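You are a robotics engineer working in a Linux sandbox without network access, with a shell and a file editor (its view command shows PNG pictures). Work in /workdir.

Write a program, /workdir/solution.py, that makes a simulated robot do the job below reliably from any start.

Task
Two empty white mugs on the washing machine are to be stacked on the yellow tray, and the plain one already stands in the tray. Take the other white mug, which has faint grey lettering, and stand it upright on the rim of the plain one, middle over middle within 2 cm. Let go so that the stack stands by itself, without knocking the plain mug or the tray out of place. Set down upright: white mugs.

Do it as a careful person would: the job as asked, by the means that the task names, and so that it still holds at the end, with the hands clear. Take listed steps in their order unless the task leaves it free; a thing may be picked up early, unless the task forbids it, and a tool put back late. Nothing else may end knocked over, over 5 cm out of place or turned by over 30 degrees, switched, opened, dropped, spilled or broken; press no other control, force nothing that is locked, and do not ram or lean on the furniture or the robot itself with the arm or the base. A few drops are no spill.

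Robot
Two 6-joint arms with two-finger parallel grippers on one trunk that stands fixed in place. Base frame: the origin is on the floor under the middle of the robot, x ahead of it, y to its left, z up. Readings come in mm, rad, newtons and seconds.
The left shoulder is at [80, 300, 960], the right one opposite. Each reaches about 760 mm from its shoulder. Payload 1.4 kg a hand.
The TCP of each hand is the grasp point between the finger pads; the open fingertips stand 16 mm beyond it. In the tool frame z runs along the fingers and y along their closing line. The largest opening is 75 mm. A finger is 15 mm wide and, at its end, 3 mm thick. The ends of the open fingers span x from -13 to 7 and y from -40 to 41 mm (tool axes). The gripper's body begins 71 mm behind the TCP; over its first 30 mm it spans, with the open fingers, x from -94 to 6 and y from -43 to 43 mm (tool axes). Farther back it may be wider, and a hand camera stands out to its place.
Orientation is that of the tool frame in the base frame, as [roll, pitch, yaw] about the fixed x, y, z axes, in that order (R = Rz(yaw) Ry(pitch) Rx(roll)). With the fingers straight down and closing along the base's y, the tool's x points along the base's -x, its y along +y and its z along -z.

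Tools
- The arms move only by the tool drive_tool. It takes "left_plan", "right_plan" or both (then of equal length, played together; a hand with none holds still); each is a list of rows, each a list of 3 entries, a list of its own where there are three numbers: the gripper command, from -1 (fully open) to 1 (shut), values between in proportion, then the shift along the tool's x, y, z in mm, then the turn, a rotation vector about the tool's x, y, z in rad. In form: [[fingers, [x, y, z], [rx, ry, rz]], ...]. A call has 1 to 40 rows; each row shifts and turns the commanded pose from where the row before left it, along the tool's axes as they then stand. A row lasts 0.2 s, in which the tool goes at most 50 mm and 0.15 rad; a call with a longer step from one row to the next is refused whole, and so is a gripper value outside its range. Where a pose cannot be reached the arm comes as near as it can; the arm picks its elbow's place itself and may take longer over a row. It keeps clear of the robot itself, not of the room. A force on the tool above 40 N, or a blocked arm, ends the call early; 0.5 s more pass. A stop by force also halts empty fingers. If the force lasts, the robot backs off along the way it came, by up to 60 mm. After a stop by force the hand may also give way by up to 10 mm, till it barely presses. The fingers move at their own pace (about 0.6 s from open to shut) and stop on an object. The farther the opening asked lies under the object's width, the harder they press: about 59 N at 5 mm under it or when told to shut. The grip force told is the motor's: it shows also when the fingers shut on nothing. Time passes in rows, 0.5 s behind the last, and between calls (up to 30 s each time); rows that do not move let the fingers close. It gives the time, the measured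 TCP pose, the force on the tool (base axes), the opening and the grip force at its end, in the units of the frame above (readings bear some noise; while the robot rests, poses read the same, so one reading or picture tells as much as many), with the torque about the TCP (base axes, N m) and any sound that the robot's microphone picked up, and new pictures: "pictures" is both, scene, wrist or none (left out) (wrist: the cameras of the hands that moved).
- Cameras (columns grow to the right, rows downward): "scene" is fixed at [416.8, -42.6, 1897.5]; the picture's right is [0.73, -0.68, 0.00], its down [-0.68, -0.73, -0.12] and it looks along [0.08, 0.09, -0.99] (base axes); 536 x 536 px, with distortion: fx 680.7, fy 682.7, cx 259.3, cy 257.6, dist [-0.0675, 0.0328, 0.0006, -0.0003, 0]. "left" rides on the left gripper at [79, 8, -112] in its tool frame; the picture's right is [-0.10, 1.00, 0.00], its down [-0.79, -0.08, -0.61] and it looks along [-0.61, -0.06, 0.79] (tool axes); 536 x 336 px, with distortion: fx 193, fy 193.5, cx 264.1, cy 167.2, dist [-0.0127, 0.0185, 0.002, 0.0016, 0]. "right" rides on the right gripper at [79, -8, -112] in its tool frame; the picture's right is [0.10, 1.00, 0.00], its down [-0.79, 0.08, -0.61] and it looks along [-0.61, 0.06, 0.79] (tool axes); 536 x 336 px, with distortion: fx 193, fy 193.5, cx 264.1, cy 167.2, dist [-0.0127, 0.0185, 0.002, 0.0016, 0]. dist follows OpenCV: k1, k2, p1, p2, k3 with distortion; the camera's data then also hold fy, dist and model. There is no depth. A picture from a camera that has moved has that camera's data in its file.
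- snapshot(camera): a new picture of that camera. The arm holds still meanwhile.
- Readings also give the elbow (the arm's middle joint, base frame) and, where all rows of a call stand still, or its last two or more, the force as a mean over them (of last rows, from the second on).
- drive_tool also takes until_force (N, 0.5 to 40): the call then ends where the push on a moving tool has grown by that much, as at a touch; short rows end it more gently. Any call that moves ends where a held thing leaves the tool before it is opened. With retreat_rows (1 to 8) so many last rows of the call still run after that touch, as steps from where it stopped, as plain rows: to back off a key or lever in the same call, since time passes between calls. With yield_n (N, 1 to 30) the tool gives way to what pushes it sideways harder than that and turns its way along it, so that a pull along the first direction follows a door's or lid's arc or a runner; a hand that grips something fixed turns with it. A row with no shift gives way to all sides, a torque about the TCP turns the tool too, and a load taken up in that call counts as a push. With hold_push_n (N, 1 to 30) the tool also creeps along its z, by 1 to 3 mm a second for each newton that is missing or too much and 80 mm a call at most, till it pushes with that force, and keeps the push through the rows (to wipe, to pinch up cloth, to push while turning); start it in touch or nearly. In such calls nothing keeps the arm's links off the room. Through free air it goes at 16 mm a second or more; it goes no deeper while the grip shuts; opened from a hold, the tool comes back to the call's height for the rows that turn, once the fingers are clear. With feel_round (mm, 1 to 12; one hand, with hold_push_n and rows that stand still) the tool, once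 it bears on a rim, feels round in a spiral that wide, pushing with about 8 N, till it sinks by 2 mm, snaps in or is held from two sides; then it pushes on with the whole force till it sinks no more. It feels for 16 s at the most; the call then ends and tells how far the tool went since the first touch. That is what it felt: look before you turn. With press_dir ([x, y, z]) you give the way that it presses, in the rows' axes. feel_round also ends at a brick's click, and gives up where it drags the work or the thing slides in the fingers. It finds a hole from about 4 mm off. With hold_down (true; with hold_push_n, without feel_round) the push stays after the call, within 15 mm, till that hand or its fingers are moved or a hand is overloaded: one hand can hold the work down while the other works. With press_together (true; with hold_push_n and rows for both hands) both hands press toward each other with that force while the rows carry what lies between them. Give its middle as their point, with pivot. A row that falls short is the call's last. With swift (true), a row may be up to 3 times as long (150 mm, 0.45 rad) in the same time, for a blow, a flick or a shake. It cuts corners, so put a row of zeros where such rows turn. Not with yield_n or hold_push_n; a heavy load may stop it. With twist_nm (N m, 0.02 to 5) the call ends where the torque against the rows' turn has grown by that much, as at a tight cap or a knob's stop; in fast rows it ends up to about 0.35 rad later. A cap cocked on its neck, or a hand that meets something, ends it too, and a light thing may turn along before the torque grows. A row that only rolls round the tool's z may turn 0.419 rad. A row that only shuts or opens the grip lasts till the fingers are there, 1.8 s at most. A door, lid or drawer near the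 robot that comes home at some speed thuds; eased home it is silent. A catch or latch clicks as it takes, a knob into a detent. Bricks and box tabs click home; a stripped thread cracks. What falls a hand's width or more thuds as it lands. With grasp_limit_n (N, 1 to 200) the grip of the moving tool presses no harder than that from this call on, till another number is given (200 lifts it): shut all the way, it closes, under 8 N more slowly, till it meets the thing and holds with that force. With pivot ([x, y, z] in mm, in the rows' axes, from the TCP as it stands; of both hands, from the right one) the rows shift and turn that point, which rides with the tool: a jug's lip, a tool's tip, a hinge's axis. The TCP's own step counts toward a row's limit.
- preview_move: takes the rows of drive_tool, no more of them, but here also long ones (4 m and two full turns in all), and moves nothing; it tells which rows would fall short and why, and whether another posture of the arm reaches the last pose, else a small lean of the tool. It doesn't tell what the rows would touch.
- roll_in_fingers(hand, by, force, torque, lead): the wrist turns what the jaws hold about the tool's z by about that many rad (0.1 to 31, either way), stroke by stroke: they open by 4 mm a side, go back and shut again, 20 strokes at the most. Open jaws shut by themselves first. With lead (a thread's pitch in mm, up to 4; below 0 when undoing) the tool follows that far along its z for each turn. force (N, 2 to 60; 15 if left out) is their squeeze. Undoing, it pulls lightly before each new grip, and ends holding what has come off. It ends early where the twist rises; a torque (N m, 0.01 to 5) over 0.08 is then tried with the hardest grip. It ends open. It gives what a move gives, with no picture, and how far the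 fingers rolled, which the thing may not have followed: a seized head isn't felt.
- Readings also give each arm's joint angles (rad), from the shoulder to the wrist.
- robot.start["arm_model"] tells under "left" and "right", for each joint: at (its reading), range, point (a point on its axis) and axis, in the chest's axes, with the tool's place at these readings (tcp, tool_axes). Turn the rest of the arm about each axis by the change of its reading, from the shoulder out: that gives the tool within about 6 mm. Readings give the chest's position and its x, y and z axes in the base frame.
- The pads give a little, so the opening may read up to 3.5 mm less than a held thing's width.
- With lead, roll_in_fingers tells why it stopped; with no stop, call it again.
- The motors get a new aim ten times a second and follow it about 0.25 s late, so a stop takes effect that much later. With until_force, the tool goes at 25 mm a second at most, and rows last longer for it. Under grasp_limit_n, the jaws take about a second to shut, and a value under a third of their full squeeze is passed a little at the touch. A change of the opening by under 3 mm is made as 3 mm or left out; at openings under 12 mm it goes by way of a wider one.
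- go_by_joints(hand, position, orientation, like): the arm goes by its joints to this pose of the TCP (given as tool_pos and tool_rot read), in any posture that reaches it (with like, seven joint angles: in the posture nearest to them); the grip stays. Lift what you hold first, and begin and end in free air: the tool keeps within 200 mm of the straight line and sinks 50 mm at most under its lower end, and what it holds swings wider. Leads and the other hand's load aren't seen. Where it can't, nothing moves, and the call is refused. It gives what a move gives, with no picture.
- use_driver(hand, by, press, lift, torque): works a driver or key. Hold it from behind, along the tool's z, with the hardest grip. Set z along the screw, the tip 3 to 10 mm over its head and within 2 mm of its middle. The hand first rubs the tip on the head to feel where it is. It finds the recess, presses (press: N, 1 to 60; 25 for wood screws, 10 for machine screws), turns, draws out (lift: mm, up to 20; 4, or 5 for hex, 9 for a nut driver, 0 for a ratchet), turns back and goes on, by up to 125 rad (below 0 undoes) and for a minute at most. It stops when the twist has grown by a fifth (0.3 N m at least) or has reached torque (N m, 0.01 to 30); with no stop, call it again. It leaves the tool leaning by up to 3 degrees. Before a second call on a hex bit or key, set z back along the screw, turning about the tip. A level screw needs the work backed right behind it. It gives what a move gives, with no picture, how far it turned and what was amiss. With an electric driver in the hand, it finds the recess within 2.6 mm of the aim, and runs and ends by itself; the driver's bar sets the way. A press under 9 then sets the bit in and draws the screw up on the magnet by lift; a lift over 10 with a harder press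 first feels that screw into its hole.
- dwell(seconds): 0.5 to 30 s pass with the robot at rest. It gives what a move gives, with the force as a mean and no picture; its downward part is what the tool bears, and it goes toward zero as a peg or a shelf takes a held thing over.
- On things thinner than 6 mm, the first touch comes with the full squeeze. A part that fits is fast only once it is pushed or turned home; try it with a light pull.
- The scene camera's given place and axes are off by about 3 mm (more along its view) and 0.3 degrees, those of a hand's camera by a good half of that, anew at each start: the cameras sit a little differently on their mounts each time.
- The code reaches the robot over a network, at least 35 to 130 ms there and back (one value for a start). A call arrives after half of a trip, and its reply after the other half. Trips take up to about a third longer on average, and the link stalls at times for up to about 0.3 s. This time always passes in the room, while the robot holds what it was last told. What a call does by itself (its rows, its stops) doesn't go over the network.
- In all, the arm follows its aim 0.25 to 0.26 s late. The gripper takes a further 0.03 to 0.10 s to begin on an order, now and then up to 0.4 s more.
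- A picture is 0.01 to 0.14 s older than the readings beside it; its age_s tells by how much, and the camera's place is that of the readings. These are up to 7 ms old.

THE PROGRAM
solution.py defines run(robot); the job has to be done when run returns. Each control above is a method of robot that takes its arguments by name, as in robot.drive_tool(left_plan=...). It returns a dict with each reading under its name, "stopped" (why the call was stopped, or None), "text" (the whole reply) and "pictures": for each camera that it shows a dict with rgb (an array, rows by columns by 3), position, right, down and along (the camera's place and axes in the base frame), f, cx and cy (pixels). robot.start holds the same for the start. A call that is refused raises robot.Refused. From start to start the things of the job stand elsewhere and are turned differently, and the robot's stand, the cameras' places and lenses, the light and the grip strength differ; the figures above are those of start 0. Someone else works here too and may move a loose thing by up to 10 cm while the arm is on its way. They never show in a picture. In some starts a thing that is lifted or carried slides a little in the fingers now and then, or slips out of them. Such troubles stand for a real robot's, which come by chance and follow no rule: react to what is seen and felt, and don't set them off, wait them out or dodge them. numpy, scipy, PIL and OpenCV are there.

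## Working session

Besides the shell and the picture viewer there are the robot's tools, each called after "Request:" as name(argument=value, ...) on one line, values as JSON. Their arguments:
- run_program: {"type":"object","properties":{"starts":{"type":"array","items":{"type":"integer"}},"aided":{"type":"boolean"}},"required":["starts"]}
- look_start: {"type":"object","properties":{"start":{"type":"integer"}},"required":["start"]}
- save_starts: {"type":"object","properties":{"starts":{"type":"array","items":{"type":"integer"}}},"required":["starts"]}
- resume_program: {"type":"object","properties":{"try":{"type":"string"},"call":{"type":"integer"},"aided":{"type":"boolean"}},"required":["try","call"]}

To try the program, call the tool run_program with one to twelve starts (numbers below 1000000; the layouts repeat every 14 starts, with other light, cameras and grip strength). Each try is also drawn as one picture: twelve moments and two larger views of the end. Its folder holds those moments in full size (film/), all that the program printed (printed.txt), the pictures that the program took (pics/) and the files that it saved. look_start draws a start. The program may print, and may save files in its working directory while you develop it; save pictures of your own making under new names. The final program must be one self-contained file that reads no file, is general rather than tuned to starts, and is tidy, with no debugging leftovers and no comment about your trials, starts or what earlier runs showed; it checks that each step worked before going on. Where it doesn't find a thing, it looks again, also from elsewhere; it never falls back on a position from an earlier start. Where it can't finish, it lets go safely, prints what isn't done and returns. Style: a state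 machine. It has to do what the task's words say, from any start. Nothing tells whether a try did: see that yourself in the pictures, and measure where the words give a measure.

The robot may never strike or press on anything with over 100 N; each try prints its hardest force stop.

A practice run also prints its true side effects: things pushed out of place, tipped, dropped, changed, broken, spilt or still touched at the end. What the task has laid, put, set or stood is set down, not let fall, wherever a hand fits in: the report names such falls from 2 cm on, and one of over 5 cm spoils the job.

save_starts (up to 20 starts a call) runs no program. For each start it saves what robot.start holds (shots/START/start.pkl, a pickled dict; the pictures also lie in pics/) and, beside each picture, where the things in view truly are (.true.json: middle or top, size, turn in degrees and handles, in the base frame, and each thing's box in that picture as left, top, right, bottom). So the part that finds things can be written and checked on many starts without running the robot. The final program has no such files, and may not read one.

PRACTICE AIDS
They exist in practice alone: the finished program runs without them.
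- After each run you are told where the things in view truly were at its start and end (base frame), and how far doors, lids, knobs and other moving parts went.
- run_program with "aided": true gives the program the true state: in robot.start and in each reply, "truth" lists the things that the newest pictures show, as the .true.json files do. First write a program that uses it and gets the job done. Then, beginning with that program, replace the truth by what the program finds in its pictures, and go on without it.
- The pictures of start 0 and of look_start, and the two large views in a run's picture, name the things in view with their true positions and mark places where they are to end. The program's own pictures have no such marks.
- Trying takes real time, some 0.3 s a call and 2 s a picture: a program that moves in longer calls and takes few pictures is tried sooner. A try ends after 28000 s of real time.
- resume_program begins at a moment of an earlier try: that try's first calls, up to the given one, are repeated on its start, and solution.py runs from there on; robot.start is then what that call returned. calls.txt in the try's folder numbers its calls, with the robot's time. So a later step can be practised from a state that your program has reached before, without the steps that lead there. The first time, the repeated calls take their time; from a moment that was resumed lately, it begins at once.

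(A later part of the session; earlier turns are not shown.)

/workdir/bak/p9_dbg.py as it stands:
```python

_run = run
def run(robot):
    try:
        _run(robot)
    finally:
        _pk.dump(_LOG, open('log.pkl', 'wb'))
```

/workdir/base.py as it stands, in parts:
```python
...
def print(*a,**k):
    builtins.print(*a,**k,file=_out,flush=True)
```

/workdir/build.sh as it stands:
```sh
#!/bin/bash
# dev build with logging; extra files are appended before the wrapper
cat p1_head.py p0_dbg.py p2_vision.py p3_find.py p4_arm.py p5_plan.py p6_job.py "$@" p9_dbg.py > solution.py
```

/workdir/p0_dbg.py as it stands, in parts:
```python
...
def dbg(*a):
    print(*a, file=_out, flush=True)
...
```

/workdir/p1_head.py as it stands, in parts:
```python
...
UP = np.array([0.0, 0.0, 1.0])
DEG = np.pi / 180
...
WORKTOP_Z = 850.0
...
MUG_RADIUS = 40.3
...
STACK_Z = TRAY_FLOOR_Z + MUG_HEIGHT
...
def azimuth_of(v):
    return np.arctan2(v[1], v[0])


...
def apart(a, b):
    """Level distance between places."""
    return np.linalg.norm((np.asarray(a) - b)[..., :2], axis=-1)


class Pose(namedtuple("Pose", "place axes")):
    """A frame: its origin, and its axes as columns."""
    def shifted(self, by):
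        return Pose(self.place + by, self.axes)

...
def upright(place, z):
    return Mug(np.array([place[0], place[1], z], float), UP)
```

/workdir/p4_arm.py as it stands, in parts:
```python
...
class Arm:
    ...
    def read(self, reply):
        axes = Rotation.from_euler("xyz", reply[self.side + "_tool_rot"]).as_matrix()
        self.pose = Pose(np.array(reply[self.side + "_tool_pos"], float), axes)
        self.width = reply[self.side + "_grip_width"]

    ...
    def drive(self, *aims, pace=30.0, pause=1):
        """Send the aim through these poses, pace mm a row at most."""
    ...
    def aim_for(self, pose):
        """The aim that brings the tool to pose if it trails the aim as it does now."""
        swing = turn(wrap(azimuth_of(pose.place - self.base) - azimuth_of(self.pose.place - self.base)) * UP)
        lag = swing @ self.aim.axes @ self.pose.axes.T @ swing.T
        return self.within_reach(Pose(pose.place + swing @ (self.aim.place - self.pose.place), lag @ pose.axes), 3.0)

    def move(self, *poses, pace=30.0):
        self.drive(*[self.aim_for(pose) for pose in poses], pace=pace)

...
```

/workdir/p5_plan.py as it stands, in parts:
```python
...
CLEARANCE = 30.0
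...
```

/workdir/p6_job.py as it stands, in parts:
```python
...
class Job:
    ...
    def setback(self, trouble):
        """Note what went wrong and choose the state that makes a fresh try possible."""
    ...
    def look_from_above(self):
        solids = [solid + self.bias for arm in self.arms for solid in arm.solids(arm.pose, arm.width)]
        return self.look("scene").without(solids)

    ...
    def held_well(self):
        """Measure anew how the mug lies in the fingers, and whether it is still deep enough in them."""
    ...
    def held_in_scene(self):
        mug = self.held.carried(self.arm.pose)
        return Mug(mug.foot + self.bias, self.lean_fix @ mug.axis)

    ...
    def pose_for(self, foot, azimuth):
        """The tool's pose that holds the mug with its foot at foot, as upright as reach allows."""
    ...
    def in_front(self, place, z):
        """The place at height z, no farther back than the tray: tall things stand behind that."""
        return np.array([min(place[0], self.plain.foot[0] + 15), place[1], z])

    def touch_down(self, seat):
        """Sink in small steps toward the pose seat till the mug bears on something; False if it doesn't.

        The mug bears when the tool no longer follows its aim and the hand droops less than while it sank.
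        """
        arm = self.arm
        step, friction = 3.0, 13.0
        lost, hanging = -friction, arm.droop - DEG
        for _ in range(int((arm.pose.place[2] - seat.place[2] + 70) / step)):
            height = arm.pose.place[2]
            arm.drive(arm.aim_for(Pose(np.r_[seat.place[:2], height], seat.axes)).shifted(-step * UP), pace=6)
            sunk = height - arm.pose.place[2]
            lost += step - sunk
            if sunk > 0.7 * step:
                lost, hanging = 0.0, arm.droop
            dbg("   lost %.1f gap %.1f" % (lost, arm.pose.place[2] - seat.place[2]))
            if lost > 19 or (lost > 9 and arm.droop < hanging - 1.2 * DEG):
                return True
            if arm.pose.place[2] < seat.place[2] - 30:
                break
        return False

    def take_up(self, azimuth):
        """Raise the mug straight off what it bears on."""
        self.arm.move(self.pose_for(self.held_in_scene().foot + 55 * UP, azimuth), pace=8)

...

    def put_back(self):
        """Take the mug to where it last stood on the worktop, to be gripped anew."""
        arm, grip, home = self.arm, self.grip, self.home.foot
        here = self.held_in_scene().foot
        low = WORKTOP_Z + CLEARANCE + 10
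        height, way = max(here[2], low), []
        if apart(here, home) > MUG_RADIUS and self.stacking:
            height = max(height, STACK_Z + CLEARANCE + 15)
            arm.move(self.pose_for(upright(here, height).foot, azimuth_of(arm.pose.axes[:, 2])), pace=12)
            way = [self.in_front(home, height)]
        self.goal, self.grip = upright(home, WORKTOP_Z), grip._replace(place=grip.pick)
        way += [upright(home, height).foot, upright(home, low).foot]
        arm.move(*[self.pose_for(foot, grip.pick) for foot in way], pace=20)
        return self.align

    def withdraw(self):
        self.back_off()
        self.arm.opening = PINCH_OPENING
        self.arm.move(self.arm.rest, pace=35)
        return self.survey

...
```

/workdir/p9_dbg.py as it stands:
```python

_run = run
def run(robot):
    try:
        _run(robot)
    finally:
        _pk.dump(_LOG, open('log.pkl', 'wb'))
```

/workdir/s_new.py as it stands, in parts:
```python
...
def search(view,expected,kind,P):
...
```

```bash
cd /workdir && grep -h "contact gap" runs/0*/out.txt | awk '{print $3}' | sort -n | tr '\n' ' '; echo; sed -n '/STATE straddle/,$p' runs/027_start73/out.txt | cut -c1-200 | tail -75
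```

```text
-5.1 -5.1 -4.9 -3.8 -3.7 -3.7 -3.4 -3.3 -3.1 -3.1 -2.8 -2.7 -2.5 -2.4 -2.4 -2.3 -2.3 -1.9 -1.6 -1.5 -1.5 -1.4 -1.4 -1.4 -1.3 -1.2 -1.1 -1.0 -1.0 -1.0 -1.0 -0.9 -0.9 -0.8 -0.7 -0.7 -0.4 -0.4 -0.3 -0.1 -0.1 -0.1 -0.0 0.1 0.2 0.2 0.4 0.5 0.5 0.8 1.0 1.0 1.3 1.7 1.9 2.0 2.1 2.1 2.6 4.6 6.0 6.3 6.6 10.5 13.9 
   fit hand [524.9 -74.1 867.9] d [-2.4 -0.  -1.6] lean [-2.4  2.2] match 0.65 seen 0.79
   straddle miss [-11.4   9.8  49.4]
   mv l 26.3 [542.5 -41.  972.5] lag [ 0.9 -2.  -9.3] [-0.1  0.7  0.1] F [-0.1  0.2  1.7] w 44.1 slack 64  
   mv l 27.4 [541.  -40.4 964.3] lag [ 0.2 -1.  -7.5] [-0.   0.9  0.3] F [-0.6  0.9  2.2] w 44.1 slack 65  
   pic 5 left  wrapp [522 -59 850] yaw -1 tilt 0 plain [550 130 854] yaw 0 tilt 0
   fit hand [524.1 -76.  866.3] d [-0.8 -1.9 -1.6] lean [-2.4  2.3] match 0.58 seen 0.87
   straddle miss [-2.4  2.8 11.9]
   mv l 29.2 [542.2 -42.  951.7] lag [ 1.9 -1.2 -6.8] [-0.2  0.3  0.2] F [-2.5  0.6  1.1] w 44.1 slack 66  
   pic 6 left  wrapp [522 -59 850] yaw -1 tilt 0 plain [550 130 854] yaw 0 tilt 0
   fit hand [523.8 -75.9 866.2] d [-0.3  0.1 -0.1] lean [-2.7  2.2] match 0.55 seen 0.95
   straddle miss [-0.4  1.2 -0.8]
   bias [  0.1  17.3 -16.2] [-2.7  2.2]
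STATE pinch
   mv l 31.3 [543.8 -42.5 952.8] lag [ 0.3 -1.8 -7.9] [-0.1  0.7  0.1] F [-4.6  0.2 -0.4] w 5.7 slack 66  
   pic 7 left  wrapp [525 -65 852] yaw 8 tilt 2 plain [550 130 854] yaw 0 tilt 0
   fit hand [526.5 -81.7 868.5] d [ 0.6 -4.7  1.1] lean [-2.6  4.9] match 0.52 seen 1.00
   held [ -0.5 -37.8  11.9] [-1.9  2.2] depth 10.5
STATE lift
   mv l 34.1 [539.3 -38.6 983.6] lag [ 9.2 -2.4 37.3] [-0.4 -5.4 -0.1] F [-8.6 -0.6 -7.5] w 5.7 slack 45  
   pic 8 left  wrapp [519 -60 881] yaw 8 tilt 2 plain [550 130 854] yaw 0 tilt 0
   fit hand [522.  -77.4 898.4] d [ 2.3 -1.7 -0.4] lean [0.1 2. ] match 0.53 seen 1.00
   held [  5.3 -38.9  11.5] [-0.1  1.6] depth 10.4
STATE carry
   mv l 36.7 [ 535.4  -39.6 1109.1] lag [ 4.  -1.6 16.7] [-0.2 -3.2 -0.2] F [-1.1  0.3 -2. ] w 5.7 slack 14  
   pic 9 left  wrapp [520 -64 1006] yaw 8 tilt 7 plain [550 130 854] yaw 0 tilt 0
   fit hand [ 527.   -82.6 1025. ] d [-1.3  0.5  0.3] lean [-8.1  6.3] match 0.52 seen 1.00
   held [  1.1 -39.   12. ] [-1.8  1.8] depth 10.8
   mv l 39.5 [ 564.4  152.4 1078.1] lag [ 1.5 -0.4 25.1] [-0.7 -4.  -0.5] F [ 4.4  0.2 -2.2] w 5.7 slack 44  
STATE align
   pic 10 left  wrapp [547 122 977] yaw 17 tilt 2 plain [550 130 854] yaw 0 tilt 0
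   fit hand [553.5 113.6 992.5] d [ 0.8 -0.1  0.2] lean [-2.3  2.3] match 0.57 seen 1.00
   held [  0.9 -37.7  12.1] [-2.5  2.4] depth 10.5
   pic 11 scene  wrapp [547 122 977] yaw 17 tilt 2 plain [550 130 854] yaw 0 tilt 0
   fit above [547.7 122.5 976.5] d [-5.9 -8.4  0.1] lean [1.3 0.7] match 0.68 seen 0.66
   off goal [-3.7 -9.3 25.5] bias [ -5.8   8.9 -16.2]
   fit below [551.1 132.  854. ] d [-0.3  0.3  0. ] lean [0. 0.] match 0.74 seen 0.21
   mv l 41.5 [ 562.8  161.5 1073. ] lag [ 4.8 -0.1 27.5] [-0.6 -5.2 -0.2] F [6.3 0.3 1. ] w 5.7 slack 50  
   pic 12 left  wrapp [545 130 972] yaw 17 tilt 1 plain [550 130 854] yaw 0 tilt 0
   fit hand [551.7 124.2 987.1] d [0.1 0.1 0.2] lean [-2.6  1.5] match 0.55 seen 1.00
   held [  0.6 -37.7  12.3] [-2.7  2.3] depth 10.8
   pic 13 scene  wrapp [545 130 972] yaw 17 tilt 1 plain [550 130 854] yaw 0 tilt 0
   fit above [545.8 132.6 970.9] d [-0.1 -0.6  0. ] lean [ 1.  -0.5] match 0.68 seen 0.58
   off goal [-5.3  0.5 19.9] bias [ -5.9   8.3 -16.2]
   fit below [551.2 131.5 854. ] d [ 0.1 -0.5  0. ] lean [0. 0.] match 0.75 seen 0.22
STATE lower
   mv l 43.4 [ 564.8  161.3 1069.8] lag [ 6.4  0.4 27.7] [-0.8 -5.  -0. ] F [ 9.  -0.1  0.5] w 5.7 slack 54  
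   lost 0.0 gap 16.9
   mv l 44.3 [ 566.5  161.4 1068.4] lag [ 6.4  0.3 26.1] [-0.9 -4.5  0.1] F [ 0.3 -0.7 -4.4] w 5.7 slack 54  
   lost 1.6 gap 15.5
   mv l 45.3 [ 566.2  161.9 1068.3] lag [ 6.8 -0.1 23.2] [-0.8 -4.2  0.3] F [-0.3  1.3 -3.1] w 5.7 slack 54  
   lost 4.5 gap 15.4
   mv l 46.2 [ 566.   161.9 1067.9] lag [ 7.4 -0.5 20.6] [-0.7 -3.9  0.1] F [-1.9  0.3 -4.1] w 5.7 slack 55  
   lost 7.1 gap 15.0
   mv l 47.2 [ 566.2  162.2 1066.9] lag [ 7.9 -1.3 18.6] [-0.7 -3.6 -0.2] F [ 3.1 -0.8  0.4] w 5.7 slack 55  
   lost 9.1 gap 14.0
   pic 14 left  wrapp [550 131 966] yaw 17 tilt 1 plain [550 130 854] yaw 0 tilt 0
   fit hand [557.5 123.8 981.1] d [ 0.1 -0.1 -0.1] lean [-3.9  1.9] match 0.57 seen 1.00
   held [  0.8 -37.9  12.2] [-2.6  2.2] depth 10.7
   contact gap 13.9
   pic 15 scene  wrapp [550 131 966] yaw 17 tilt 1 plain [550 130 854] yaw 0 tilt 0
   fit above [555.5 133.4 951.1] d [3.9 1.3 0.1] lean [0.1 0.3] match 0.67 seen 0.59
   off goal [4.3 1.9 0.1] bias [ -2.    9.7 -30.1]
   fit below [551.1 131.7 854. ] d [-0.1  0.2  0. ] lean [0. 0.] match 0.75 seen 0.23
STATE release
   mv l 49.7 [ 571.4  160.9 1071.3] lag [ 2.6 -1.4 14.2] [-0.7 -2.1 -0.2] F [1.9 0.1 0.1] w 43.7 slack 55  
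STATE withdraw
   mv l 52.1 [ 531.   177.2 1153.7] lag [-3.8 -0.3  0.6] [-0.6  0.3  0.3] F [ 4.1 -0.7  3.3] w 43.7 slack 39  
   mv l 54.6 [ 309.9  327.4 1003.8] lag [-3.5  2.2  1.7] [ 0.4  0.  -0. ] F [ 4.1 -0.3  2.4] w 43.7 slack 159  
STATE survey
   pic 16 scene  wrapp [551 128 951] yaw 17 tilt 0 plain [550 130 854] yaw 0 tilt 0
   survey None None
STATE inspect
   fit top [552.9 129.9 951.1] d [ 0.2 -0.3  0. ] lean [-0.3  0.2] match 0.78 seen 1.00
   fit below [551.2 131.6 854. ] d [ 0.1 -0.1 -0. ] lean [-0.  0.] match 0.75 seen 0.22
DONE 2.338758492857099
```

```bash
cd /workdir && cat > st3.py <<'EOF'
import glob,re
R=[]
for d in sorted(glob.glob('runs/0*')):
    try: L=open(d+'/out.txt').read().split('\n')
    except: continue
    z=None
    for l in L:
        m=re.search(r'pic \d+ \w+ +wrapp \[\S+ \S+ (\S+)\] yaw \S+ tilt (\S+)',l)
        if m: z=(float(m.group(1))-951,m.group(2))
        if 'contact gap' in l: R.append((float(l.split()[-1]),z,d[5:]))
for r in sorted(R): print(r)
EOF
python3 st3.py | awk '{printf "%s | ", $0} NR%3==0{print ""}'
```

```text
(-5.1, (1.0, '1'), '010_start10') | (-5.1, (1.0, '1'), '011_start22') | (-4.9, (1.0, '1'), '010_start9') | 
(-3.8, (2.0, '0'), '022_start8') | (-3.7, (1.0, '0'), '027_start77') | (-3.7, (1.0, '1'), '011_start36') | 
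(-3.4, (1.0, '1'), '010_start13') | (-3.3, (1.0, '0'), '025_start57') | (-3.1, (1.0, '0'), '011_start8') | 
(-3.1, (1.0, '1'), '024_start59') | (-2.8, (1.0, '1'), '024_start61') | (-2.7, (1.0, '0'), '027_start80') | 
(-2.5, (1.0, '1'), '024_start57') | (-2.4, (1.0, '1'), '010_start12') | (-2.4, (1.0, '1'), '025_start72') | 
(-2.3, (1.0, '1'), '009_start3') | (-2.3, (1.0, '1'), '024_start55') | (-1.9, (1.0, '0'), '024_start67') | 
(-1.6, (1.0, '1'), '022_start15') | (-1.5, (1.0, '1'), '022_start4') | (-1.5, (1.0, '1'), '026_start13') | 
(-1.4, (1.0, '1'), '010_start2') | (-1.4, (1.0, '1'), '024_start54') | (-1.4, (1.0, '1'), '027_start75') | 
(-1.3, (1.0, '1'), '009_start5') | (-1.2, (1.0, '0'), '026_start58') | (-1.1, (1.0, '0'), '009_start1') | 
(-1.0, (1.0, '0'), '024_start64') | (-1.0, (1.0, '0'), '025_start58') | (-1.0, (1.0, '1'), '011_start5') | 
(-1.0, (1.0, '1'), '017_start23') | (-0.9, (1.0, '1'), '020_start42') | (-0.9, (1.0, '1'), '027_start89') | 
(-0.8, (1.0, '1'), '012_start18') | (-0.7, (1.0, '1'), '009_start4') | (-0.7, (3.0, '2'), '026_start4') | 
(-0.4, (1.0, '0'), '010_start11') | (-0.4, (1.0, '1'), '018_start23') | (-0.3, (3.0, '5'), '024_start67') | 
(-0.1, (1.0, '0'), '024_start60') | (-0.1, (1.0, '1'), '027_start85') | (-0.1, (2.0, '1'), '024_start70') | 
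(-0.0, (1.0, '1'), '012_start23') | (0.1, (1.0, '1'), '027_start74') | (0.2, (1.0, '0'), '009_start0') | 
(0.2, (1.0, '0'), '027_start81') | (0.4, (1.0, '0'), '024_start56') | (0.5, (1.0, '0'), '026_start11') | 
(0.5, (1.0, '1'), '011_start25') | (0.8, (1.0, '1'), '012_start19') | (1.0, (1.0, '1'), '025_start67') | 
(1.0, (4.0, '6'), '022_start8') | (1.3, (3.0, '3'), '027_start84') | (1.7, (1.0, '1'), '026_start8') | 
(1.9, (2.0, '1'), '026_start67') | (2.0, (1.0, '0'), '024_start62') | (2.1, (1.0, '1'), '011_start14') | 
(2.1, (4.0, '6'), '024_start67') | (2.6, (6.0, '0'), '010_start7') | (4.6, (10.0, '0'), '027_start79') | 
(6.0, (1.0, '0'), '024_start58') | (6.3, (1.0, '1'), '010_start6') | (6.6, (1.0, '1'), '027_start76') | 
(10.5, (12.0, '1'), '027_start78') | (13.9, (15.0, '1'), '027_start73') | 
```

```bash
cd /workdir && for d in 027_start79 027_start78 010_start7 027_start76 024_start58 027_start81; do echo == $d; awk '/STATE lower/{buf=""} {buf=buf"\n"$0} /contact gap/{print buf}' runs/$d/out.txt | grep -E "mv|lost|pic" | sed 's/ \+/ /g' | paste - - | cut -c1-170; done
```

```text
== 027_start79
 mv l 48.4 [ 522.7 158. 1058.2] lag [ 5.7 -0.6 18.3] [-0.6 -3.7 -0.7] F [ 1.7 -0.7 -1.2] w 6.7 slack 45 	 lost -11.2 gap 22.8
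 mv l 49.4 [ 523.4 160.1 1054.8] lag [ 6. -1.1 18.7] [-0.6 -4. -0.6] F [ 5.8 -1.1 0.7] w 6.7 slack 47 	 lost 0.0 gap 19.4
 mv l 50.5 [ 523.5 160.1 1050.7] lag [ 6.1 -1.6 19.8] [-0.6 -4.4 -0.5] F [ 4.7 -0.5 -0.8] w 6.7 slack 50 	 lost 0.0 gap 15.3
 mv l 51.5 [ 523.9 159.8 1045.7] lag [ 5.8 -1.9 21.8] [-0.6 -4.7 -0.4] F [ 5.5 -0.9 -0.3] w 6.7 slack 54 	 lost 0.0 gap 10.3
 mv l 52.5 [ 522.7 159.9 1043.2] lag [ 6.7 -1.9 21.3] [-0.6 -4.4 -0.3] F [6.2 0.1 0.4] w 6.7 slack 57 	 lost 0.0 gap 7.8
 mv l 53.6 [ 523.4 159.5 1042.3] lag [ 6.8 -1.8 19.2] [-0.7 -3.8 -0.1] F [ 0.7 1.2 -3.6] w 6.7 slack 57 	 lost 2.1 gap 6.9
 mv l 54.6 [ 523.3 159.2 1041.9] lag [ 6.9 -1.3 16.6] [-0.7 -3.4 -0. ] F [ 3.8 0.7 -0.5] w 6.7 slack 57 	 lost 4.7 gap 6.5
 mv l 55.6 [ 523.6 159.9 1041.8] lag [ 6.9 -1.6 13.7] [-0.7 -2.9 0.1] F [-2.1 0.1 -2.9] w 6.7 slack 57 	 lost 7.6 gap 6.4
 mv l 56.6 [ 523.2 159.3 1040.2] lag [ 7.1 -1.3 12.3] [-0.6 -2.9 -0.2] F [-4.3 -0. -5.1] w 6.7 slack 57 	 lost 9.0 gap 4.8
 mv l 57.7 [ 523.7 160.6 1039.8] lag [ 7.2 -2.3 9.7] [-0.6 -2.7 -0.5] F [-6.2 -1.2 -5.3] w 6.7 slack 59 	 lost 11.6 gap 4.4
 pic 14 left wrapp [499 131 961] yaw 3 tilt 0 plain [500 130 854] yaw 0 tilt 0	
== 027_start78
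 mv l 65.6 [ 557.3 110.9 1090.9] lag [ 3.7 -0.4 32.8] [-0.3 -5.6 -0.5] F [ 6. -0.3 0.1] w 6.5 slack 72 	 lost 0.0 gap 15.9
 mv l 66.7 [ 557.3 112.4 1090.3] lag [ 4.8 -0.6 30.4] [-0.2 -5.1 -0.3] F [ 2.5 -1.4 -2.4] w 6.5 slack 72 	 lost 2.4 gap 15.3
 mv l 67.7 [ 557.3 112.4 1089.9] lag [ 6. -0.9 27.8] [-0.3 -4.8 -0.1] F [ 3.5 0.1 -1.3] w 6.5 slack 72 	 lost 5.0 gap 14.9
 mv l 68.7 [ 556.4 112.6 1089.4] lag [ 8.1 -1. 25.3] [-0.4 -4.8 -0. ] F [-4.7 -0.2 -5.4] w 6.5 slack 72 	 lost 7.5 gap 14.4
 mv l 69.7 [ 557.2 112. 1088.6] lag [ 9.3 -0.8 23.1] [-0.5 -4.7 0.1] F [-5.2 -0.5 -5.2] w 6.5 slack 72 	 lost 9.7 gap 13.6
 mv l 70.8 [ 559.1 111.6 1087.3] lag [ 8.5 -1. 21.4] [-0.4 -4.5 0.1] F [4.2 0.3 1.2] w 6.5 slack 73 	 lost 11.4 gap 12.3
 mv l 71.8 [ 560.1 111.3 1085.5] lag [ 6.6 -1.2 20.2] [-0.5 -4.2 0. ] F [ 1.8 -0.1 -0.2] w 6.5 slack 75 	 lost 12.6 gap 10.5
 pic 18 left wrapp [551 80 963] yaw 6 tilt 1 plain [550 80 854] yaw 0 tilt 0	
== 010_start7
 mv l 31.4 [ 522.2 112.3 1041.6] lag [ 5.9 -4.6 25.3] [-0.6 -4.9 -0.6] F [ 6.4 1. -1.4] w 7.0 slack 60 	 lost 0.0 gap 9.3
 mv l 32.5 [ 519.9 111.5 1038.6] lag [ 7.2 -4.6 25.3] [-0.7 -4.8 -0.4] F [ 0.8 -0.2 -4.9] w 7.0 slack 62 	 lost 0.0 gap 6.3
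 mv l 33.5 [ 520.6 111. 1038.8] lag [ 7.7 -4.3 22.1] [-0.8 -4.4 -0.2] F [ 1.6 1.1 -1.9] w 7.0 slack 62 	 lost 3.2 gap 6.5
 mv l 34.6 [ 521.1 111.2 1036.8] lag [ 7.7 -4.4 21.1] [-0.8 -4.1 -0.3] F [5.2 0.5 0.1] w 7.0 slack 63 	 lost 4.2 gap 4.5
 mv l 35.7 [ 520.5 110.4 1036.5] lag [ 8. -3.6 18.4] [-0.6 -3.8 -0.1] F [ 3.9 0.7 -0.4] w 7.0 slack 63 	 lost 6.9 gap 4.2
 mv l 36.7 [ 520.5 110.4 1036.3] lag [ 8.3 -2.7 15.6] [-0.5 -3.6 -0.2] F [ 0.5 0.6 -1.4] w 7.0 slack 64 	 lost 9.7 gap 4.0
 mv l 37.8 [ 520.5 110.4 1034.7] lag [ 8.6 -1.8 14.2] [-0.4 -3.5 -0.2] F [2. 0.2 0.3] w 7.0 slack 64 	 lost 11.1 gap 2.4
 pic 12 left wrapp [498 79 957] yaw 4 tilt 0 plain [500 80 854] yaw 0 tilt 0	
== 027_start76
 mv r 53.4 [ 456.2 165.1 1082.7] lag [ 7.4 1.2 23.5] [-0.6 -4.7 0. ] F [-5.9 0.8 -5.1] w 5.0 slack 32 	 lost 0.0 gap 21.0
 mv r 54.4 [ 457.1 166. 1075.9] lag [ 6.7 1.3 27.3] [-0.8 -5.1 -0.3] F [-3.3 -0. -2.8] w 5.0 slack 34 	 lost 0.0 gap 14.2
 mv r 55.4 [ 457.5 168.7 1068.1] lag [ 3.7 0.1 32.1] [-0.6 -5.1 -0.1] F [ 8.5 -0.6 0.3] w 5.0 slack 38 	 lost 0.0 gap 6.4
 mv r 56.4 [ 457.9 166.9 1068.7] lag [ 1.8 0.3 28.5] [-0.4 -4.5 0.1] F [8.7 0.7 1. ] w 5.0 slack 42 	 lost 3.6 gap 7.0
 mv r 57.4 [ 457.7 166. 1068.6] lag [ 0.7 0.9 25.6] [-0.4 -3.8 0.1] F [ 5. 0.9 -0.8] w 5.0 slack 43 	 lost 6.5 gap 6.9
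 mv r 58.3 [ 456.4 166.9 1068.3] lag [-0.2 -0. 22.9] [-0.3 -3. 0.1] F [ 3.5 -0.1 -2.2] w 5.0 slack 43 	 lost 9.2 gap 6.6
 pic 14 right wrapp [499 135 952] yaw 32 tilt 1 plain [500 130 854] yaw 0 tilt 0	
== 024_start58
 mv r 52.3 [ 535.3 98.1 1035.4] lag [ 7.8 -1.7 38. ] [ 0.4 -6. 0. ] F [ 0.9 -0.5 -3.1] w 7.0 slack 19 	 lost 0.0 gap 6.0
 mv r 53.4 [ 535.3 97. 1035.2] lag [ 7.6 -1.5 35.2] [ 0.1 -6. -0.1] F [9.4 0.3 0.1] w 7.0 slack 24 	 lost 2.8 gap 5.8
 mv r 54.5 [ 535.4 96.2 1035.4] lag [ 7.8 -0.6 32. ] [ 0.2 -5.3 0.2] F [ 7.5 -0.2 0.7] w 7.0 slack 26 	 lost 6.0 gap 6.0
 mv r 55.5 [ 535.3 95.8 1035.1] lag [ 8.4 0.5 29.3] [ 0.3 -4.8 0.2] F [-0.1 -0.1 -2.9] w 7.0 slack 24 	 lost 8.7 gap 5.7
 mv r 56.5 [ 533.5 95.5 1035.3] lag [10.5 0.7 26.1] [ 0.4 -4.8 0.2] F [-1. 0.6 -2.6] w 7.0 slack 23 	 lost 11.9 gap 5.9
 pic 15 right wrapp [501 125 952] yaw 40 tilt 0 plain [500 130 854] yaw 0 tilt 0	
== 027_start81
 mv l 30.2 [ 614.9 217.6 1052.4] lag [ 6.6 -0.7 32.8] [-0.9 -5.6 -0.2] F [ 7.2 -0.2 -0.5] w 7.1 slack 50 	 lost 0.0 gap 11.4
 mv l 31.1 [ 615. 217.1 1048.5] lag [ 6.3 -0.9 33.7] [-1. -5.6 -0.1] F [ 6.9 0.2 -0.2] w 7.1 slack 52 	 lost 0.0 gap 7.5
 mv l 32.1 [ 614. 217.2 1047.6] lag [ 6.9 -1.1 31.6] [-0.8 -5.5 -0.2] F [ 4.3 0.6 -0.6] w 7.1 slack 54 	 lost 2.1 gap 6.6
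 mv l 33.1 [ 613.9 216.8 1044.6] lag [ 7.6 -1. 31.6] [-0.5 -5.5 -0.2] F [ 5.4 -0.6 0.3] w 7.1 slack 55 	 lost 0.0 gap 3.6
 mv l 34.1 [ 614.6 217. 1043.3] lag [ 7.7 -1.1 29.9] [-0.4 -5.4 -0.2] F [ 5.5 0. -0.6] w 7.1 slack 56 	 lost 1.7 gap 2.3
 mv l 35.1 [ 615.4 216.7 1041.3] lag [ 6.9 -1. 28.9] [-0.3 -5. -0.3] F [8.4 0.8 0.7] w 7.1 slack 57 	 lost 2.7 gap 0.3
 mv l 36.1 [ 615.2 216.4 1041.1] lag [ 6.2 -0.6 26.1] [-0.3 -4.5 -0.3] F [ 1.9 0.4 -2.8] w 7.1 slack 58 	 lost 5.5 gap 0.1
 mv l 37.0 [ 615.4 217.4 1041.3] lag [ 5.5 -1.2 22.9] [-0.3 -3.9 -0.3] F [ 2.4 0.1 -1.9] w 7.1 slack 58 	 lost 8.7 gap 0.3
 mv l 38.0 [ 615.3 217.1 1041.2] lag [ 4.9 -1.5 20. ] [-0.3 -3.3 -0.4] F [ 3.2 0.6 -1.4] w 7.1 slack 58 	 lost 11.6 gap 0.2
 pic 12 left wrapp [602 181 952] yaw 18 tilt 0 plain [600 180 854] yaw 0 tilt 0	
```

```bash
cd /workdir && cat > st4.py <<'EOF'
import glob,re,numpy as np
T=[]
for d in sorted(glob.glob('runs/0*')):
    try: L=open(d+'/out.txt').read().split('\n')
    except: continue
    prev=None;cur=None;last=None
    for l in L:
        s=re.sub(r'\s+',' ',l).strip()
        if s.startswith('mv'):
            v=[np.array(x.split(),float) for x in re.findall(r'\[([-\d. e]+)\]',s)[:4]]
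            prev,last=last,(v[0][2],v[1][2],-v[2][1],v[0][:2])
        elif s.startswith('lost'):
            if cur is None: cur=dict(d=d[5:],z=[prev[0]],lag=[prev[1]],dr=[prev[2]],gap=[],xy=[prev[3]])
            cur['z'].append(last[0]);cur['lag'].append(last[1]);cur['dr'].append(last[2]);cur['gap'].append(float(s.split()[-1]));cur['xy'].append(last[3])
        elif cur is not None:
            m=re.search(r'pic \d+ \w+ wrapp \[\S+ \S+ (\S+)\] yaw \S+ tilt (\S+)',s)
            cur['true']=(float(m.group(1))-952,float(m.group(2))) if m else None
            T.append(cur);cur=None
if __name__=='__main__':
    for t in T:
        if t['true'] is None: continue
        s=-np.diff(t['z'])
        print('%-12s true %3.0f tilt %d gap %5.1f lag %3.0f | %s'%(t['d'],*t['true'],t['gap'][-1],t['lag'][-1],' '.join('%.1f'%x for x in s[-14:])))
EOF
python3 st4.py
```

```text
009_start0   true   0 tilt 0 gap   1.4 lag  21 | 3.7 2.5 2.2 3.7 -0.3 2.8 1.7 2.0 -0.1 0.3 0.2
009_start1   true   0 tilt 0 gap  -1.0 lag  15 | -0.3 -0.8 5.2 2.3 3.1 11.7 3.0 2.3 0.4 0.1 0.2 0.6
009_start3   true   0 tilt 1 gap   0.0 lag  21 | 1.4 1.9 4.1 4.5 3.0 3.7 1.7 0.2 -0.4 0.3
009_start4   true   0 tilt 1 gap  -1.6 lag   9 | 3.7 3.8 3.0 1.7 4.6 2.8 1.9 -0.0 0.1 0.1
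009_start5   true   0 tilt 1 gap  -0.0 lag  10 | 5.9 0.1 1.5 11.1 7.9 0.5 3.2 3.0 3.8 -0.1 0.2 0.1 0.1
010_start10  true   0 tilt 1 gap  -5.2 lag  21 | 1.1 0.8 3.8 3.9 3.1 2.0 -0.0 -0.1 0.4
010_start11  true   0 tilt 0 gap  -0.7 lag  18 | 1.5 3.1 3.3 0.9 0.3 2.1 3.1 1.9 -0.3 0.7 0.2
010_start12  true   0 tilt 1 gap  -1.3 lag  -1 | -0.7 0.3 0.6 -0.3 1.2 2.1 2.5 3.9 -0.0 -0.0 0.1 0.3
010_start13  true   0 tilt 1 gap  -3.6 lag   8 | 2.8 8.2 7.4 3.5 2.4 3.8 0.3 2.6 -0.0 0.3 -0.2 -0.0
010_start2   true   0 tilt 1 gap  -1.2 lag   3 | 3.0 4.1 1.3 2.7 -0.1 0.9 1.9 5.1 2.6 2.3 -0.1 -0.3 0.4 0.1
010_start6   true   0 tilt 1 gap   6.2 lag  21 | 9.5 -1.0 4.3 6.3 -0.5 -0.1 0.5
010_start7   true   5 tilt 0 gap   2.4 lag  14 | 3.3 3.0 -0.2 2.0 0.3 0.2 1.6
010_start9   true   0 tilt 1 gap  -5.7 lag  14 | 0.7 3.0 3.7 2.0 1.4 5.6 4.4 3.9 3.8 0.9 -0.3 0.4 0.1
011_start14  true   0 tilt 1 gap   2.7 lag  19 | 1.9 2.1 2.2 9.5 12.2 3.1 1.1 2.4 0.4 3.7 -0.4 1.2 -0.2 0.4
011_start22  true   0 tilt 1 gap  -5.6 lag  21 | 0.2 0.4 -0.7 1.1 0.3 -0.0 8.2 6.9 9.2 -0.5 0.8 0.3 1.1
011_start25  true   0 tilt 1 gap   3.3 lag  16 | 0.4 8.0 3.1 5.9 5.3 -0.0 0.1 0.2 -0.1
011_start36  true   0 tilt 1 gap  -3.6 lag  11 | 1.2 -0.0 2.3 1.2 1.0 6.9 1.8 9.9 1.2 0.1 0.8 0.5
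011_start5   true   0 tilt 1 gap  -1.3 lag   7 | 3.8 2.5 3.4 3.4 2.2 0.1 0.1 -0.0 -0.1
011_start8   true   0 tilt 0 gap  -3.2 lag  21 | 1.6 4.1 2.5 3.1 3.4 2.2 2.2 4.4 0.2 0.3 0.2 0.8
012_start18  true   0 tilt 1 gap  -0.9 lag  12 | 0.1 2.1 -0.6 2.4 6.5 7.9 5.0 3.4 1.9 0.8 0.8 0.1 0.1
012_start19  true   0 tilt 1 gap   1.2 lag  -5 | 0.9 2.6 -0.0 0.3 0.7 2.2 0.2 3.9 4.8 -0.6 0.2 -0.2
012_start23  true   0 tilt 1 gap   0.3 lag  10 | 2.3 3.9 1.4 3.5 1.4 -0.2 -0.0 -0.0
017_start23  true   0 tilt 1 gap  -1.2 lag   8 | 0.9 2.9 0.4 0.9 1.6 5.2 4.6 5.1 2.5 -0.0 0.2 0.6 0.1
018_start23  true   0 tilt 1 gap  -0.6 lag   9 | 4.0 2.4 2.4 3.0 1.6 3.9 2.6 0.3 -0.0 0.3 0.1
020_start42  true   0 tilt 1 gap  -0.3 lag  17 | 3.4 3.6 3.6 2.4 2.3 0.8 1.6 -0.1 3.7 -0.4 0.3 0.1 0.2
022_start15  true   0 tilt 1 gap  -1.4 lag  11 | -0.3 3.1 5.4 2.7 4.0 3.5 3.0 0.3 -0.1 0.1 0.2
022_start4   true   0 tilt 1 gap  -2.6 lag   8 | 3.3 4.1 1.2 4.4 2.1 1.5 0.1 0.1 -0.2
022_start8   true   3 tilt 6 gap   1.6 lag  22 | 14.9 1.8 1.0 -0.0 0.1
022_start8   true   1 tilt 0 gap  -3.6 lag  17 | 5.2 0.6 16.8 3.5 2.7 0.8 0.5 -0.0 -0.0
024_start54  true   0 tilt 1 gap  -0.9 lag  10 | -2.2 -0.0 0.7 3.8 3.4 8.7 6.7 2.4 -0.2 0.5 -0.0 0.3
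024_start55  true   0 tilt 1 gap  -2.0 lag   8 | 6.1 9.3 3.7 2.0 2.3 0.1 -0.0 -0.1 -0.0
024_start56  true   0 tilt 0 gap   0.0 lag  20 | 2.1 1.9 1.1 0.9 0.4 4.9 4.6 2.6 -0.4 0.1 0.5 0.3
024_start57  true   0 tilt 1 gap   2.5 lag   6 | 3.8 1.4 3.2 2.6 0.9 -0.1 0.1 2.7 3.2 1.7 -0.1 -0.1 0.2
024_start58  true   0 tilt 0 gap   5.9 lag  26 | 9.3 0.2 -0.2 0.3 -0.2
024_start59  true   0 tilt 1 gap  -3.2 lag  18 | 2.6 2.9 3.6 3.8 2.1 3.7 3.6 0.5 -0.4 0.4 0.3
024_start60  true   0 tilt 0 gap  -0.5 lag   7 | 0.2 2.3 1.3 3.8 1.6 3.5 -0.3 0.4 -0.0 0.2
024_start61  true   0 tilt 1 gap  -1.7 lag  16 | 2.4 0.4 1.5 6.9 1.1 6.1 5.9 3.0 0.1 -0.0 -0.2
024_start62  true   0 tilt 0 gap  -1.3 lag  15 | -0.1 6.4 -0.2 5.8 8.7 5.6 1.2 -0.1 0.2 0.4
024_start64  true   0 tilt 0 gap  -1.2 lag  19 | 2.6 3.1 2.0 2.0 1.0 7.1 3.7 0.5 0.1 0.4 0.2 0.9
024_start67  true   3 tilt 6 gap   5.7 lag  20 | 1.2 0.5 5.9 12.0 5.7 1.0 0.4 0.2 -0.1
024_start67  true   2 tilt 5 gap   1.9 lag  -0 | -2.3 -1.5 13.5 -2.0 2.6 0.3 1.2 -0.8 2.4 0.4 -0.2 0.5 0.2
024_start67  true   0 tilt 0 gap  -1.3 lag  14 | 3.2 1.5 6.1 11.8 2.4 0.1 0.2 0.2 -0.0
024_start70  true   1 tilt 1 gap  -0.9 lag  23 | 3.6 3.8 3.2 0.9 2.0 0.4 6.3 -0.0 3.4 -0.3 -0.0 0.1
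025_start57  true   0 tilt 0 gap  -2.8 lag  12 | 0.9 6.7 7.2 3.2 1.9 4.0 -0.8 0.2 0.8 0.1
025_start58  true   0 tilt 0 gap  -1.0 lag  11 | 5.1 -0.0 10.5 9.3 1.1 3.0 3.5 1.2 1.2 -0.1 0.1
025_start67  true   0 tilt 1 gap   1.2 lag  23 | 3.8 2.7 2.0 1.9 0.7 0.1 0.1
025_start72  true   0 tilt 1 gap  -2.3 lag   5 | 6.1 2.2 2.2 1.6 4.9 -0.4 2.8 -0.2 0.3 0.1 0.1
026_start11  true   0 tilt 0 gap   1.6 lag  23 | 1.6 4.8 2.3 3.1 2.7 2.9 2.6 1.8 -0.1 0.3 0.3
026_start11  true   0 tilt 1 gap   1.2 lag  13 | -1.5 2.8 -0.1 6.0 7.5 4.1 -0.3 0.2 0.4 0.2
026_start11  true   0 tilt 0 gap   0.5 lag  22 | 3.8 2.4 1.0 0.2 0.3 -0.1
026_start11  true   0 tilt 0 gap   0.7 lag  18 | 4.8 3.4 10.0 5.5 -0.0 -0.0 0.2 0.4
026_start13  true   0 tilt 1 gap  -1.7 lag  12 | 1.6 3.9 3.6 7.1 9.1 0.2 0.4 -0.0 -0.0
026_start13  true   0 tilt 1 gap  -1.9 lag   9 | 0.8 3.1 4.7 2.6 2.7 3.2 0.2 -0.1 0.1 -0.0
026_start13  true   0 tilt 1 gap  -2.5 lag  11 | 4.2 12.5 0.8 6.5 0.9 -0.1 0.3 -0.1
026_start13  true   0 tilt 1 gap  -1.0 lag   6 | 2.9 2.9 7.3 8.4 4.7 -0.3 -0.0 -0.0
026_start4   true   0 tilt 1 gap  -1.3 lag   7 | 6.8 3.3 2.6 4.7 2.1 0.5 0.4 -0.0 0.2
026_start4   true   0 tilt 1 gap  -1.1 lag   5 | 2.3 2.1 2.7 1.7 4.1 2.6 0.2 -0.0 0.2 0.1
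026_start4   true   0 tilt 1 gap  -1.1 lag   5 | 5.4 2.7 2.1 2.1 5.6 1.5 0.1 0.1 0.1 0.1
026_start4   true   2 tilt 2 gap  -1.3 lag   7 | 3.7 2.0 1.7 2.5 5.0 0.2 0.1 0.2 0.2
026_start58  true   0 tilt 1 gap  -1.7 lag  11 | -0.2 0.1 0.1 2.2 2.3 4.8 7.3 5.9 3.8 0.4 0.1 -0.0 0.6
026_start58  true   0 tilt 1 gap  -1.2 lag   9 | 4.2 2.7 2.4 4.0 1.1 0.5 0.1 0.1 -0.0
026_start58  true   0 tilt 0 gap  -2.0 lag   8 | -0.3 0.3 3.9 4.8 1.1 2.4 -0.3 -0.0 0.7 0.1
026_start58  true   0 tilt 0 gap  -1.1 lag  -5 | 3.8 0.3 5.4 8.5 7.7 1.6 2.6 2.3 0.2 1.3 0.2 0.2
026_start67  true   0 tilt 0 gap   0.8 lag  21 | 11.5 6.1 2.1 0.8 0.1 0.3 -0.0
026_start67  true   0 tilt 0 gap   2.6 lag  22 | 0.6 2.8 0.3 1.0 1.2 1.3 -0.0
026_start67  true   0 tilt 1 gap  -0.2 lag  21 | -0.7 0.8 0.8 4.1 2.9 3.8 13.4 1.9 -0.1 0.4 0.1
026_start67  true   1 tilt 1 gap   0.6 lag  20 | 9.1 14.7 2.3 1.2 1.0 -1.2 0.3
026_start8   true   0 tilt 1 gap  -1.3 lag  20 | 7.1 7.7 2.0 2.8 3.0 0.2 -0.1 0.1 0.2
026_start8   true   0 tilt 1 gap   0.0 lag  24 | 2.7 1.2 5.4 -0.1 -0.0 -0.2
026_start8   true   0 tilt 0 gap  -1.0 lag  23 | 5.1 3.4 2.1 0.4 0.4 0.1 1.0
026_start8   true   0 tilt 1 gap   1.8 lag  23 | 3.2 2.8 2.9 2.0 2.0 1.7 1.8 0.2 0.1
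027_start73  true  14 tilt 1 gap  14.0 lag  19 | 3.2 1.4 0.1 0.4 1.0
027_start74  true   0 tilt 1 gap   0.1 lag   9 | 13.2 0.9 4.0 2.8 1.0 -0.0 0.1 0.3
027_start75  true   0 tilt 1 gap  -3.2 lag   6 | 8.3 7.7 1.9 3.6 2.2 3.4 0.5 0.5 0.5 2.3 2.0 0.1 0.2 -0.0
027_start76  true   0 tilt 1 gap   6.6 lag  23 | 3.5 6.8 7.8 -0.6 0.1 0.3
027_start77  true   0 tilt 0 gap  -3.7 lag  15 | 2.5 2.5 2.1 4.3 2.7 3.5 1.1 0.1 1.4 0.1
027_start78  true  11 tilt 1 gap  10.5 lag  20 | 3.5 0.6 0.4 0.5 0.8 1.3 1.8
027_start79  true   9 tilt 0 gap   4.4 lag  10 | 1.2 3.4 4.1 5.0 2.5 0.9 0.4 0.1 1.6 0.4
027_start80  true   0 tilt 0 gap  -2.9 lag  17 | 8.0 9.9 5.1 0.8 0.1 0.2 -0.0
027_start81  true   0 tilt 0 gap   0.2 lag  20 | 4.2 3.9 0.9 3.0 1.3 2.0 0.2 -0.2 0.1
027_start84  true   2 tilt 3 gap   2.4 lag  24 | -1.1 4.4 1.4 3.6 3.8 5.9 0.4 0.5 0.1 0.5
027_start85  true   0 tilt 1 gap  -0.1 lag  16 | -1.4 1.0 0.2 3.7 1.1 7.7 8.8 2.1 3.7 -0.3 -0.1 0.3
027_start89  true   0 tilt 1 gap  -0.3 lag   8 | 1.4 3.5 2.8 11.5 4.0 0.7 -0.2 -0.0 0.1
```

```bash
cd /workdir && for d in 027_start74 027_start85; do echo == $d; grep -B12 -A6 "SETBACK the mug was lost" runs/$d/out.txt | sed 's/ \+/ /g' | cut -c1-170; done; echo; sed -n '/STATE lift/,/STATE survey/p' runs/027_start74/out.txt | head -24 | sed 's/ \+/ /g' | cut -c1-200
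```

```text
== 027_start74
 pic 7 scene wrapp [387 -98 850] yaw 24 tilt 0 plain [500 130 854] yaw 0 tilt 0
 survey [506.5 125.8 850. ] [ 391.7 -101.6 850. ]
STATE plan
 plan handle 27 [505.2 126.1 951. ] left -1 [ 46. -54.9 3.8]
STATE approach
 mv l 37.8 [ 336.5 -87.7 1020.5] lag [ 0.3 -1.1 -4.3] [ 0. 0.4 -0.5] F [2.2 1.5 1.9] w 43.6 slack 104 
 pic 8 left wrapp [387 -98 850] yaw 24 tilt 0 plain [500 130 854] yaw 0 tilt 0
 fit hand [382.8 -94.9 849.9] d [-8.9 6.6 -0.1] lean [ 1.7 -1.2] match 0.61 seen 0.76
STATE straddle
 mv l 39.7 [ 349. -108.5 979.1] lag [ 4.1 -1. -1.4] [-0.1 -0.1 -0.5] F [-5.1 -0.5 -0.6] w 43.6 slack 92 
 pic 9 left wrapp [400 -158 850] yaw 25 tilt 0 plain [500 130 854] yaw 0 tilt 0
 fit hand [ 389.3 -146.1 852.9] d [ 6.5 -51.2 3.1] lean [ 1.8 -1.4] match 0.45 seen 1.00
SETBACK the mug was lost from its place as the fingers came down
STATE withdraw
 mv l 44.1 [ 323. -70.6 1003.6] lag [ 0.1 -0.9 3.8] [-0. -0.8 -0.4] F [ 7.1 -0.2 2.1] w 43.6 slack 143 
 mv l 47.3 [ 308.3 327.8 1007.4] lag [2. 1.1 1.1] [ 0.3 0. -0. ] F [-2.9 -0.7 -1.8] w 43.6 slack 157 
STATE survey
 pic 10 scene wrapp [400 -158 850] yaw 25 tilt 0 plain [500 130 854] yaw 0 tilt 0
 survey [506.5 125.8 850. ] [ 403.6 -161.6 850. ]
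== 027_start85
 pic 11 scene wrapp [452 -127 850] yaw 13 tilt 0 plain [500 80 854] yaw 0 tilt 0
 survey [497.7 76.4 850. ] [ 448.1 -132.5 850. ]
STATE plan
 plan handle 15 [497.1 75.7 951. ] left 1 [ 50. -14.1 -22.5]
STATE approach
 mv l 54.4 [ 412.6 -83.4 1010.6] lag [ 0. -1.4 2.2] [ 0.4 -0.2 0.2] F [ 2.4 -0.7 1.9] w 44.0 slack 33 
 pic 12 left wrapp [452 -127 850] yaw 13 tilt 0 plain [500 80 854] yaw 0 tilt 0
 fit hand [ 447.9 -121.9 852.2] d [-0.2 10.6 2.2] lean [ 0.2 -2.3] match 0.63 seen 0.95
STATE straddle
 mv l 56.3 [445.9 -92.5 984. ] lag [-0.3 3.4 0.2] [0.6 0.4 0.2] F [-14.1 0.1 -5.3] w 44.0 slack 19 
 pic 13 left wrapp [527 -186 850] yaw 10 tilt 0 plain [500 80 854] yaw 0 tilt 0
 fit hand [481.9 -75.6 850. ] d [34. 46.3 -2.2] lean [ 3.6 -5.2] match 0.27 seen 0.94
SETBACK the mug was lost from its place as the fingers came down
STATE withdraw
 mv l 60.2 [ 402.3 -79.5 1004.2] lag [-1.9 -2.2 7.2] [ 0.2 -1.1 0.2] F [ 7.1 -0.2 2.4] w 44.0 slack 66 
 mv l 63.3 [ 306.4 329.9 1011.3] lag [ 1.8 -2.7 0.9] [-0.3 0.2 -0.3] F [-3.3 -1. -1.7] w 44.0 slack 156 
STATE survey
 pic 14 scene wrapp [527 -186 850] yaw 10 tilt 0 plain [500 80 854] yaw 0 tilt 0
 survey [497.7 76.5 850. ] [ 523. -191.9 850. ]

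STATE lift
 mv l 23.5 [ 403.2 -103.9 977.6] lag [ 9.1 -0.6 25.4] [-0.2 -4.4 0.2] F [ 0.4 0.7 -4.5] w 1.4 slack 44 
 pic 6 left wrapp [384 -136 862] yaw 25 tilt 15 plain [500 130 854] yaw 0 tilt 0
 fit hand [ 372. -123.8 872.5] d [ -8.1 10.8 -25.2] lean [ 12.6 -11.5] match 0.55 seen 0.81
 held [ 11.6 -39.1 -11.9] [14.5 -3.4] depth -6.2
SETBACK the mug slid too far in the fingers as it was lifted
STATE put_back
 mv l 27.0 [ 396.1 -104.9 1015.4] lag [-0.2 -0.1 3.9] [ 0.2 -0.7 0.5] F [-1. -0.1 0.3] w 0.0 slack 109 stopped in row 6 (left hand): the held thing left the tool; the commanded pose is now the measure
SETBACK the arm halted (stopped in row 6 (left hand): the held thing left the tool; the commanded pose is now the measured one)
STATE withdraw
 mv l 28.6 [ 356.3 -78.3 1025.2] lag [-2. -0.6 3. ] [ 0.3 -0.1 0.1] F [ 2. 1.2 -0.2] w 0.0 slack 135 
 mv l 31.8 [ 305.7 330. 1007.3] lag [ 2.2 -1.1 0.4] [-0.2 -0.1 -0.1] F [-2.8 -2.3 -2.1] w 43.6 slack 157 
STATE survey
STATE lift
 mv r 64.6 [ 407.2 -204.2 970.7] lag [ 7.7 3.3 16.4] [ 0.9 -3.1 0.3] F [ 0.1 1.3 -4.9] w 6.4 slack 152 
 pic 16 right wrapp [395 -163 905] yaw 20 tilt 1 plain [500 130 854] yaw 0 tilt 0
 fit hand [ 392.1 -166.8 896.6] d [1.9 2.7 0.3] lean [ 5.3 -1.6] match 0.58 seen 1.00
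 held [ 1.3 35.5 22.1] [-1. -2.] depth 20.9
STATE carry
 mv r 66.9 [ 450.6 -105.4 977.5] lag [ 7.5 4.9 10.3] [ 1. -2.5 0.4] F [-9.5 -0.7 -6.6] w 6.4 slack 90 
STATE align
 pic 17 right wrapp [432 -64 911] yaw 30 tilt 0 plain [500 130 854] yaw 0 tilt 0
 fit hand [429.5 -72.7 902.4] d [ 0.5 0.3 -0.2] lean [5.3 0.6] match 0.56 seen 1.00
 held [ 1.8 35.4 21.9] [-1.1 -2. ] depth 20.6
```

```bash
cd /workdir && python3 - <<'EOF'
s=open('p6_job.py').read()
old=s[s.index("    def touch_down(self, seat):"):s.index("    def take_up(")]
new='''    def touch_down(self, seat):
        """Sink in small steps toward the pose seat till the mug bears on something; False if it doesn't.

        The mug bears when the tool has lost more way than the joints' friction can account for.
        At the height of seat less will do, if the tool stands still and the hand droops less than while it sank.
        """
        arm = self.arm
        step, friction = 3.0, 13.0
        lost, hanging = -friction, arm.droop - DEG
        for _ in range(int((arm.pose.place[2] - seat.place[2] + 70) / step)):
            height = arm.pose.place[2]
            arm.drive(arm.aim_for(Pose(np.r_[seat.place[:2], height], seat.axes)).shifted(-step * UP), pace=6)
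            sunk, gap = height - arm.pose.place[2], arm.pose.place[2] - seat.place[2]
            lost += step - sunk
            if sunk > 0.7 * step:
                lost, hanging = 0.0, arm.droop
            dbg("   lost %.1f gap %.1f" % (lost, gap))
            relieved = gap < 2 and sunk < 0.3 * step and arm.droop < hanging - 1.2 * DEG
            if lost > (9 if relieved else 19):
                return True
            if gap < -30:
                break
        return False

'''
s=s.replace(old,new)
old=s[s.index("    def put_back(self):"):s.index("    def withdraw(")]
new='''    def put_back(self):
        """Take the mug to where it last stood on the worktop, to be gripped anew."""
        arm, grip, home = self.arm, self.grip, self.home.foot
        here = self.held_in_scene().foot
        low = WORKTOP_Z + CLEARANCE + 10
        height = max(here[2], STACK_Z + CLEARANCE + 15 if self.stacking else low)
        self.goal, self.grip = upright(home, WORKTOP_Z), grip._replace(place=grip.pick)
        if apart(here, home) < MUG_RADIUS:
            arm.move(self.pose_for(upright(home, min(here[2], low)).foot, grip.pick), pace=20)
            return self.lower
        arm.move(self.pose_for(upright(here, height).foot, azimuth_of(arm.pose.axes[:, 2])), pace=12)
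        way = self.in_front(home, height), upright(home, height).foot, upright(home, low).foot
        arm.move(*[self.pose_for(foot, grip.pick) for foot in way], pace=20)
        return self.align

'''
s=s.replace(old,new)
open('p6_job.py','w').write(s)
EOF
cat > x7.py <<'EOF'

_Job = Job
class Job(_Job):
    def __init__(self, robot):
        super().__init__(robot)
        self.todo = ['lift', 'carry']
    def carry(self):
        if 'lift' in self.todo:
            self.todo.remove('lift')
            return self.setback('forced low')
        if 'carry' in self.todo and self.stacking:
            self.todo.remove('carry')
            self.arm.move(self.pose_for(upright(self.held_in_scene().foot, 985).foot, self.grip.pick), pace=20)
            self.held_well()
            return self.setback('forced high')
        return super().carry()
    def release(self):
        self.look_from_above()
        return super().release()
EOF
./build.sh x7.py
```

```text
(no output)
```

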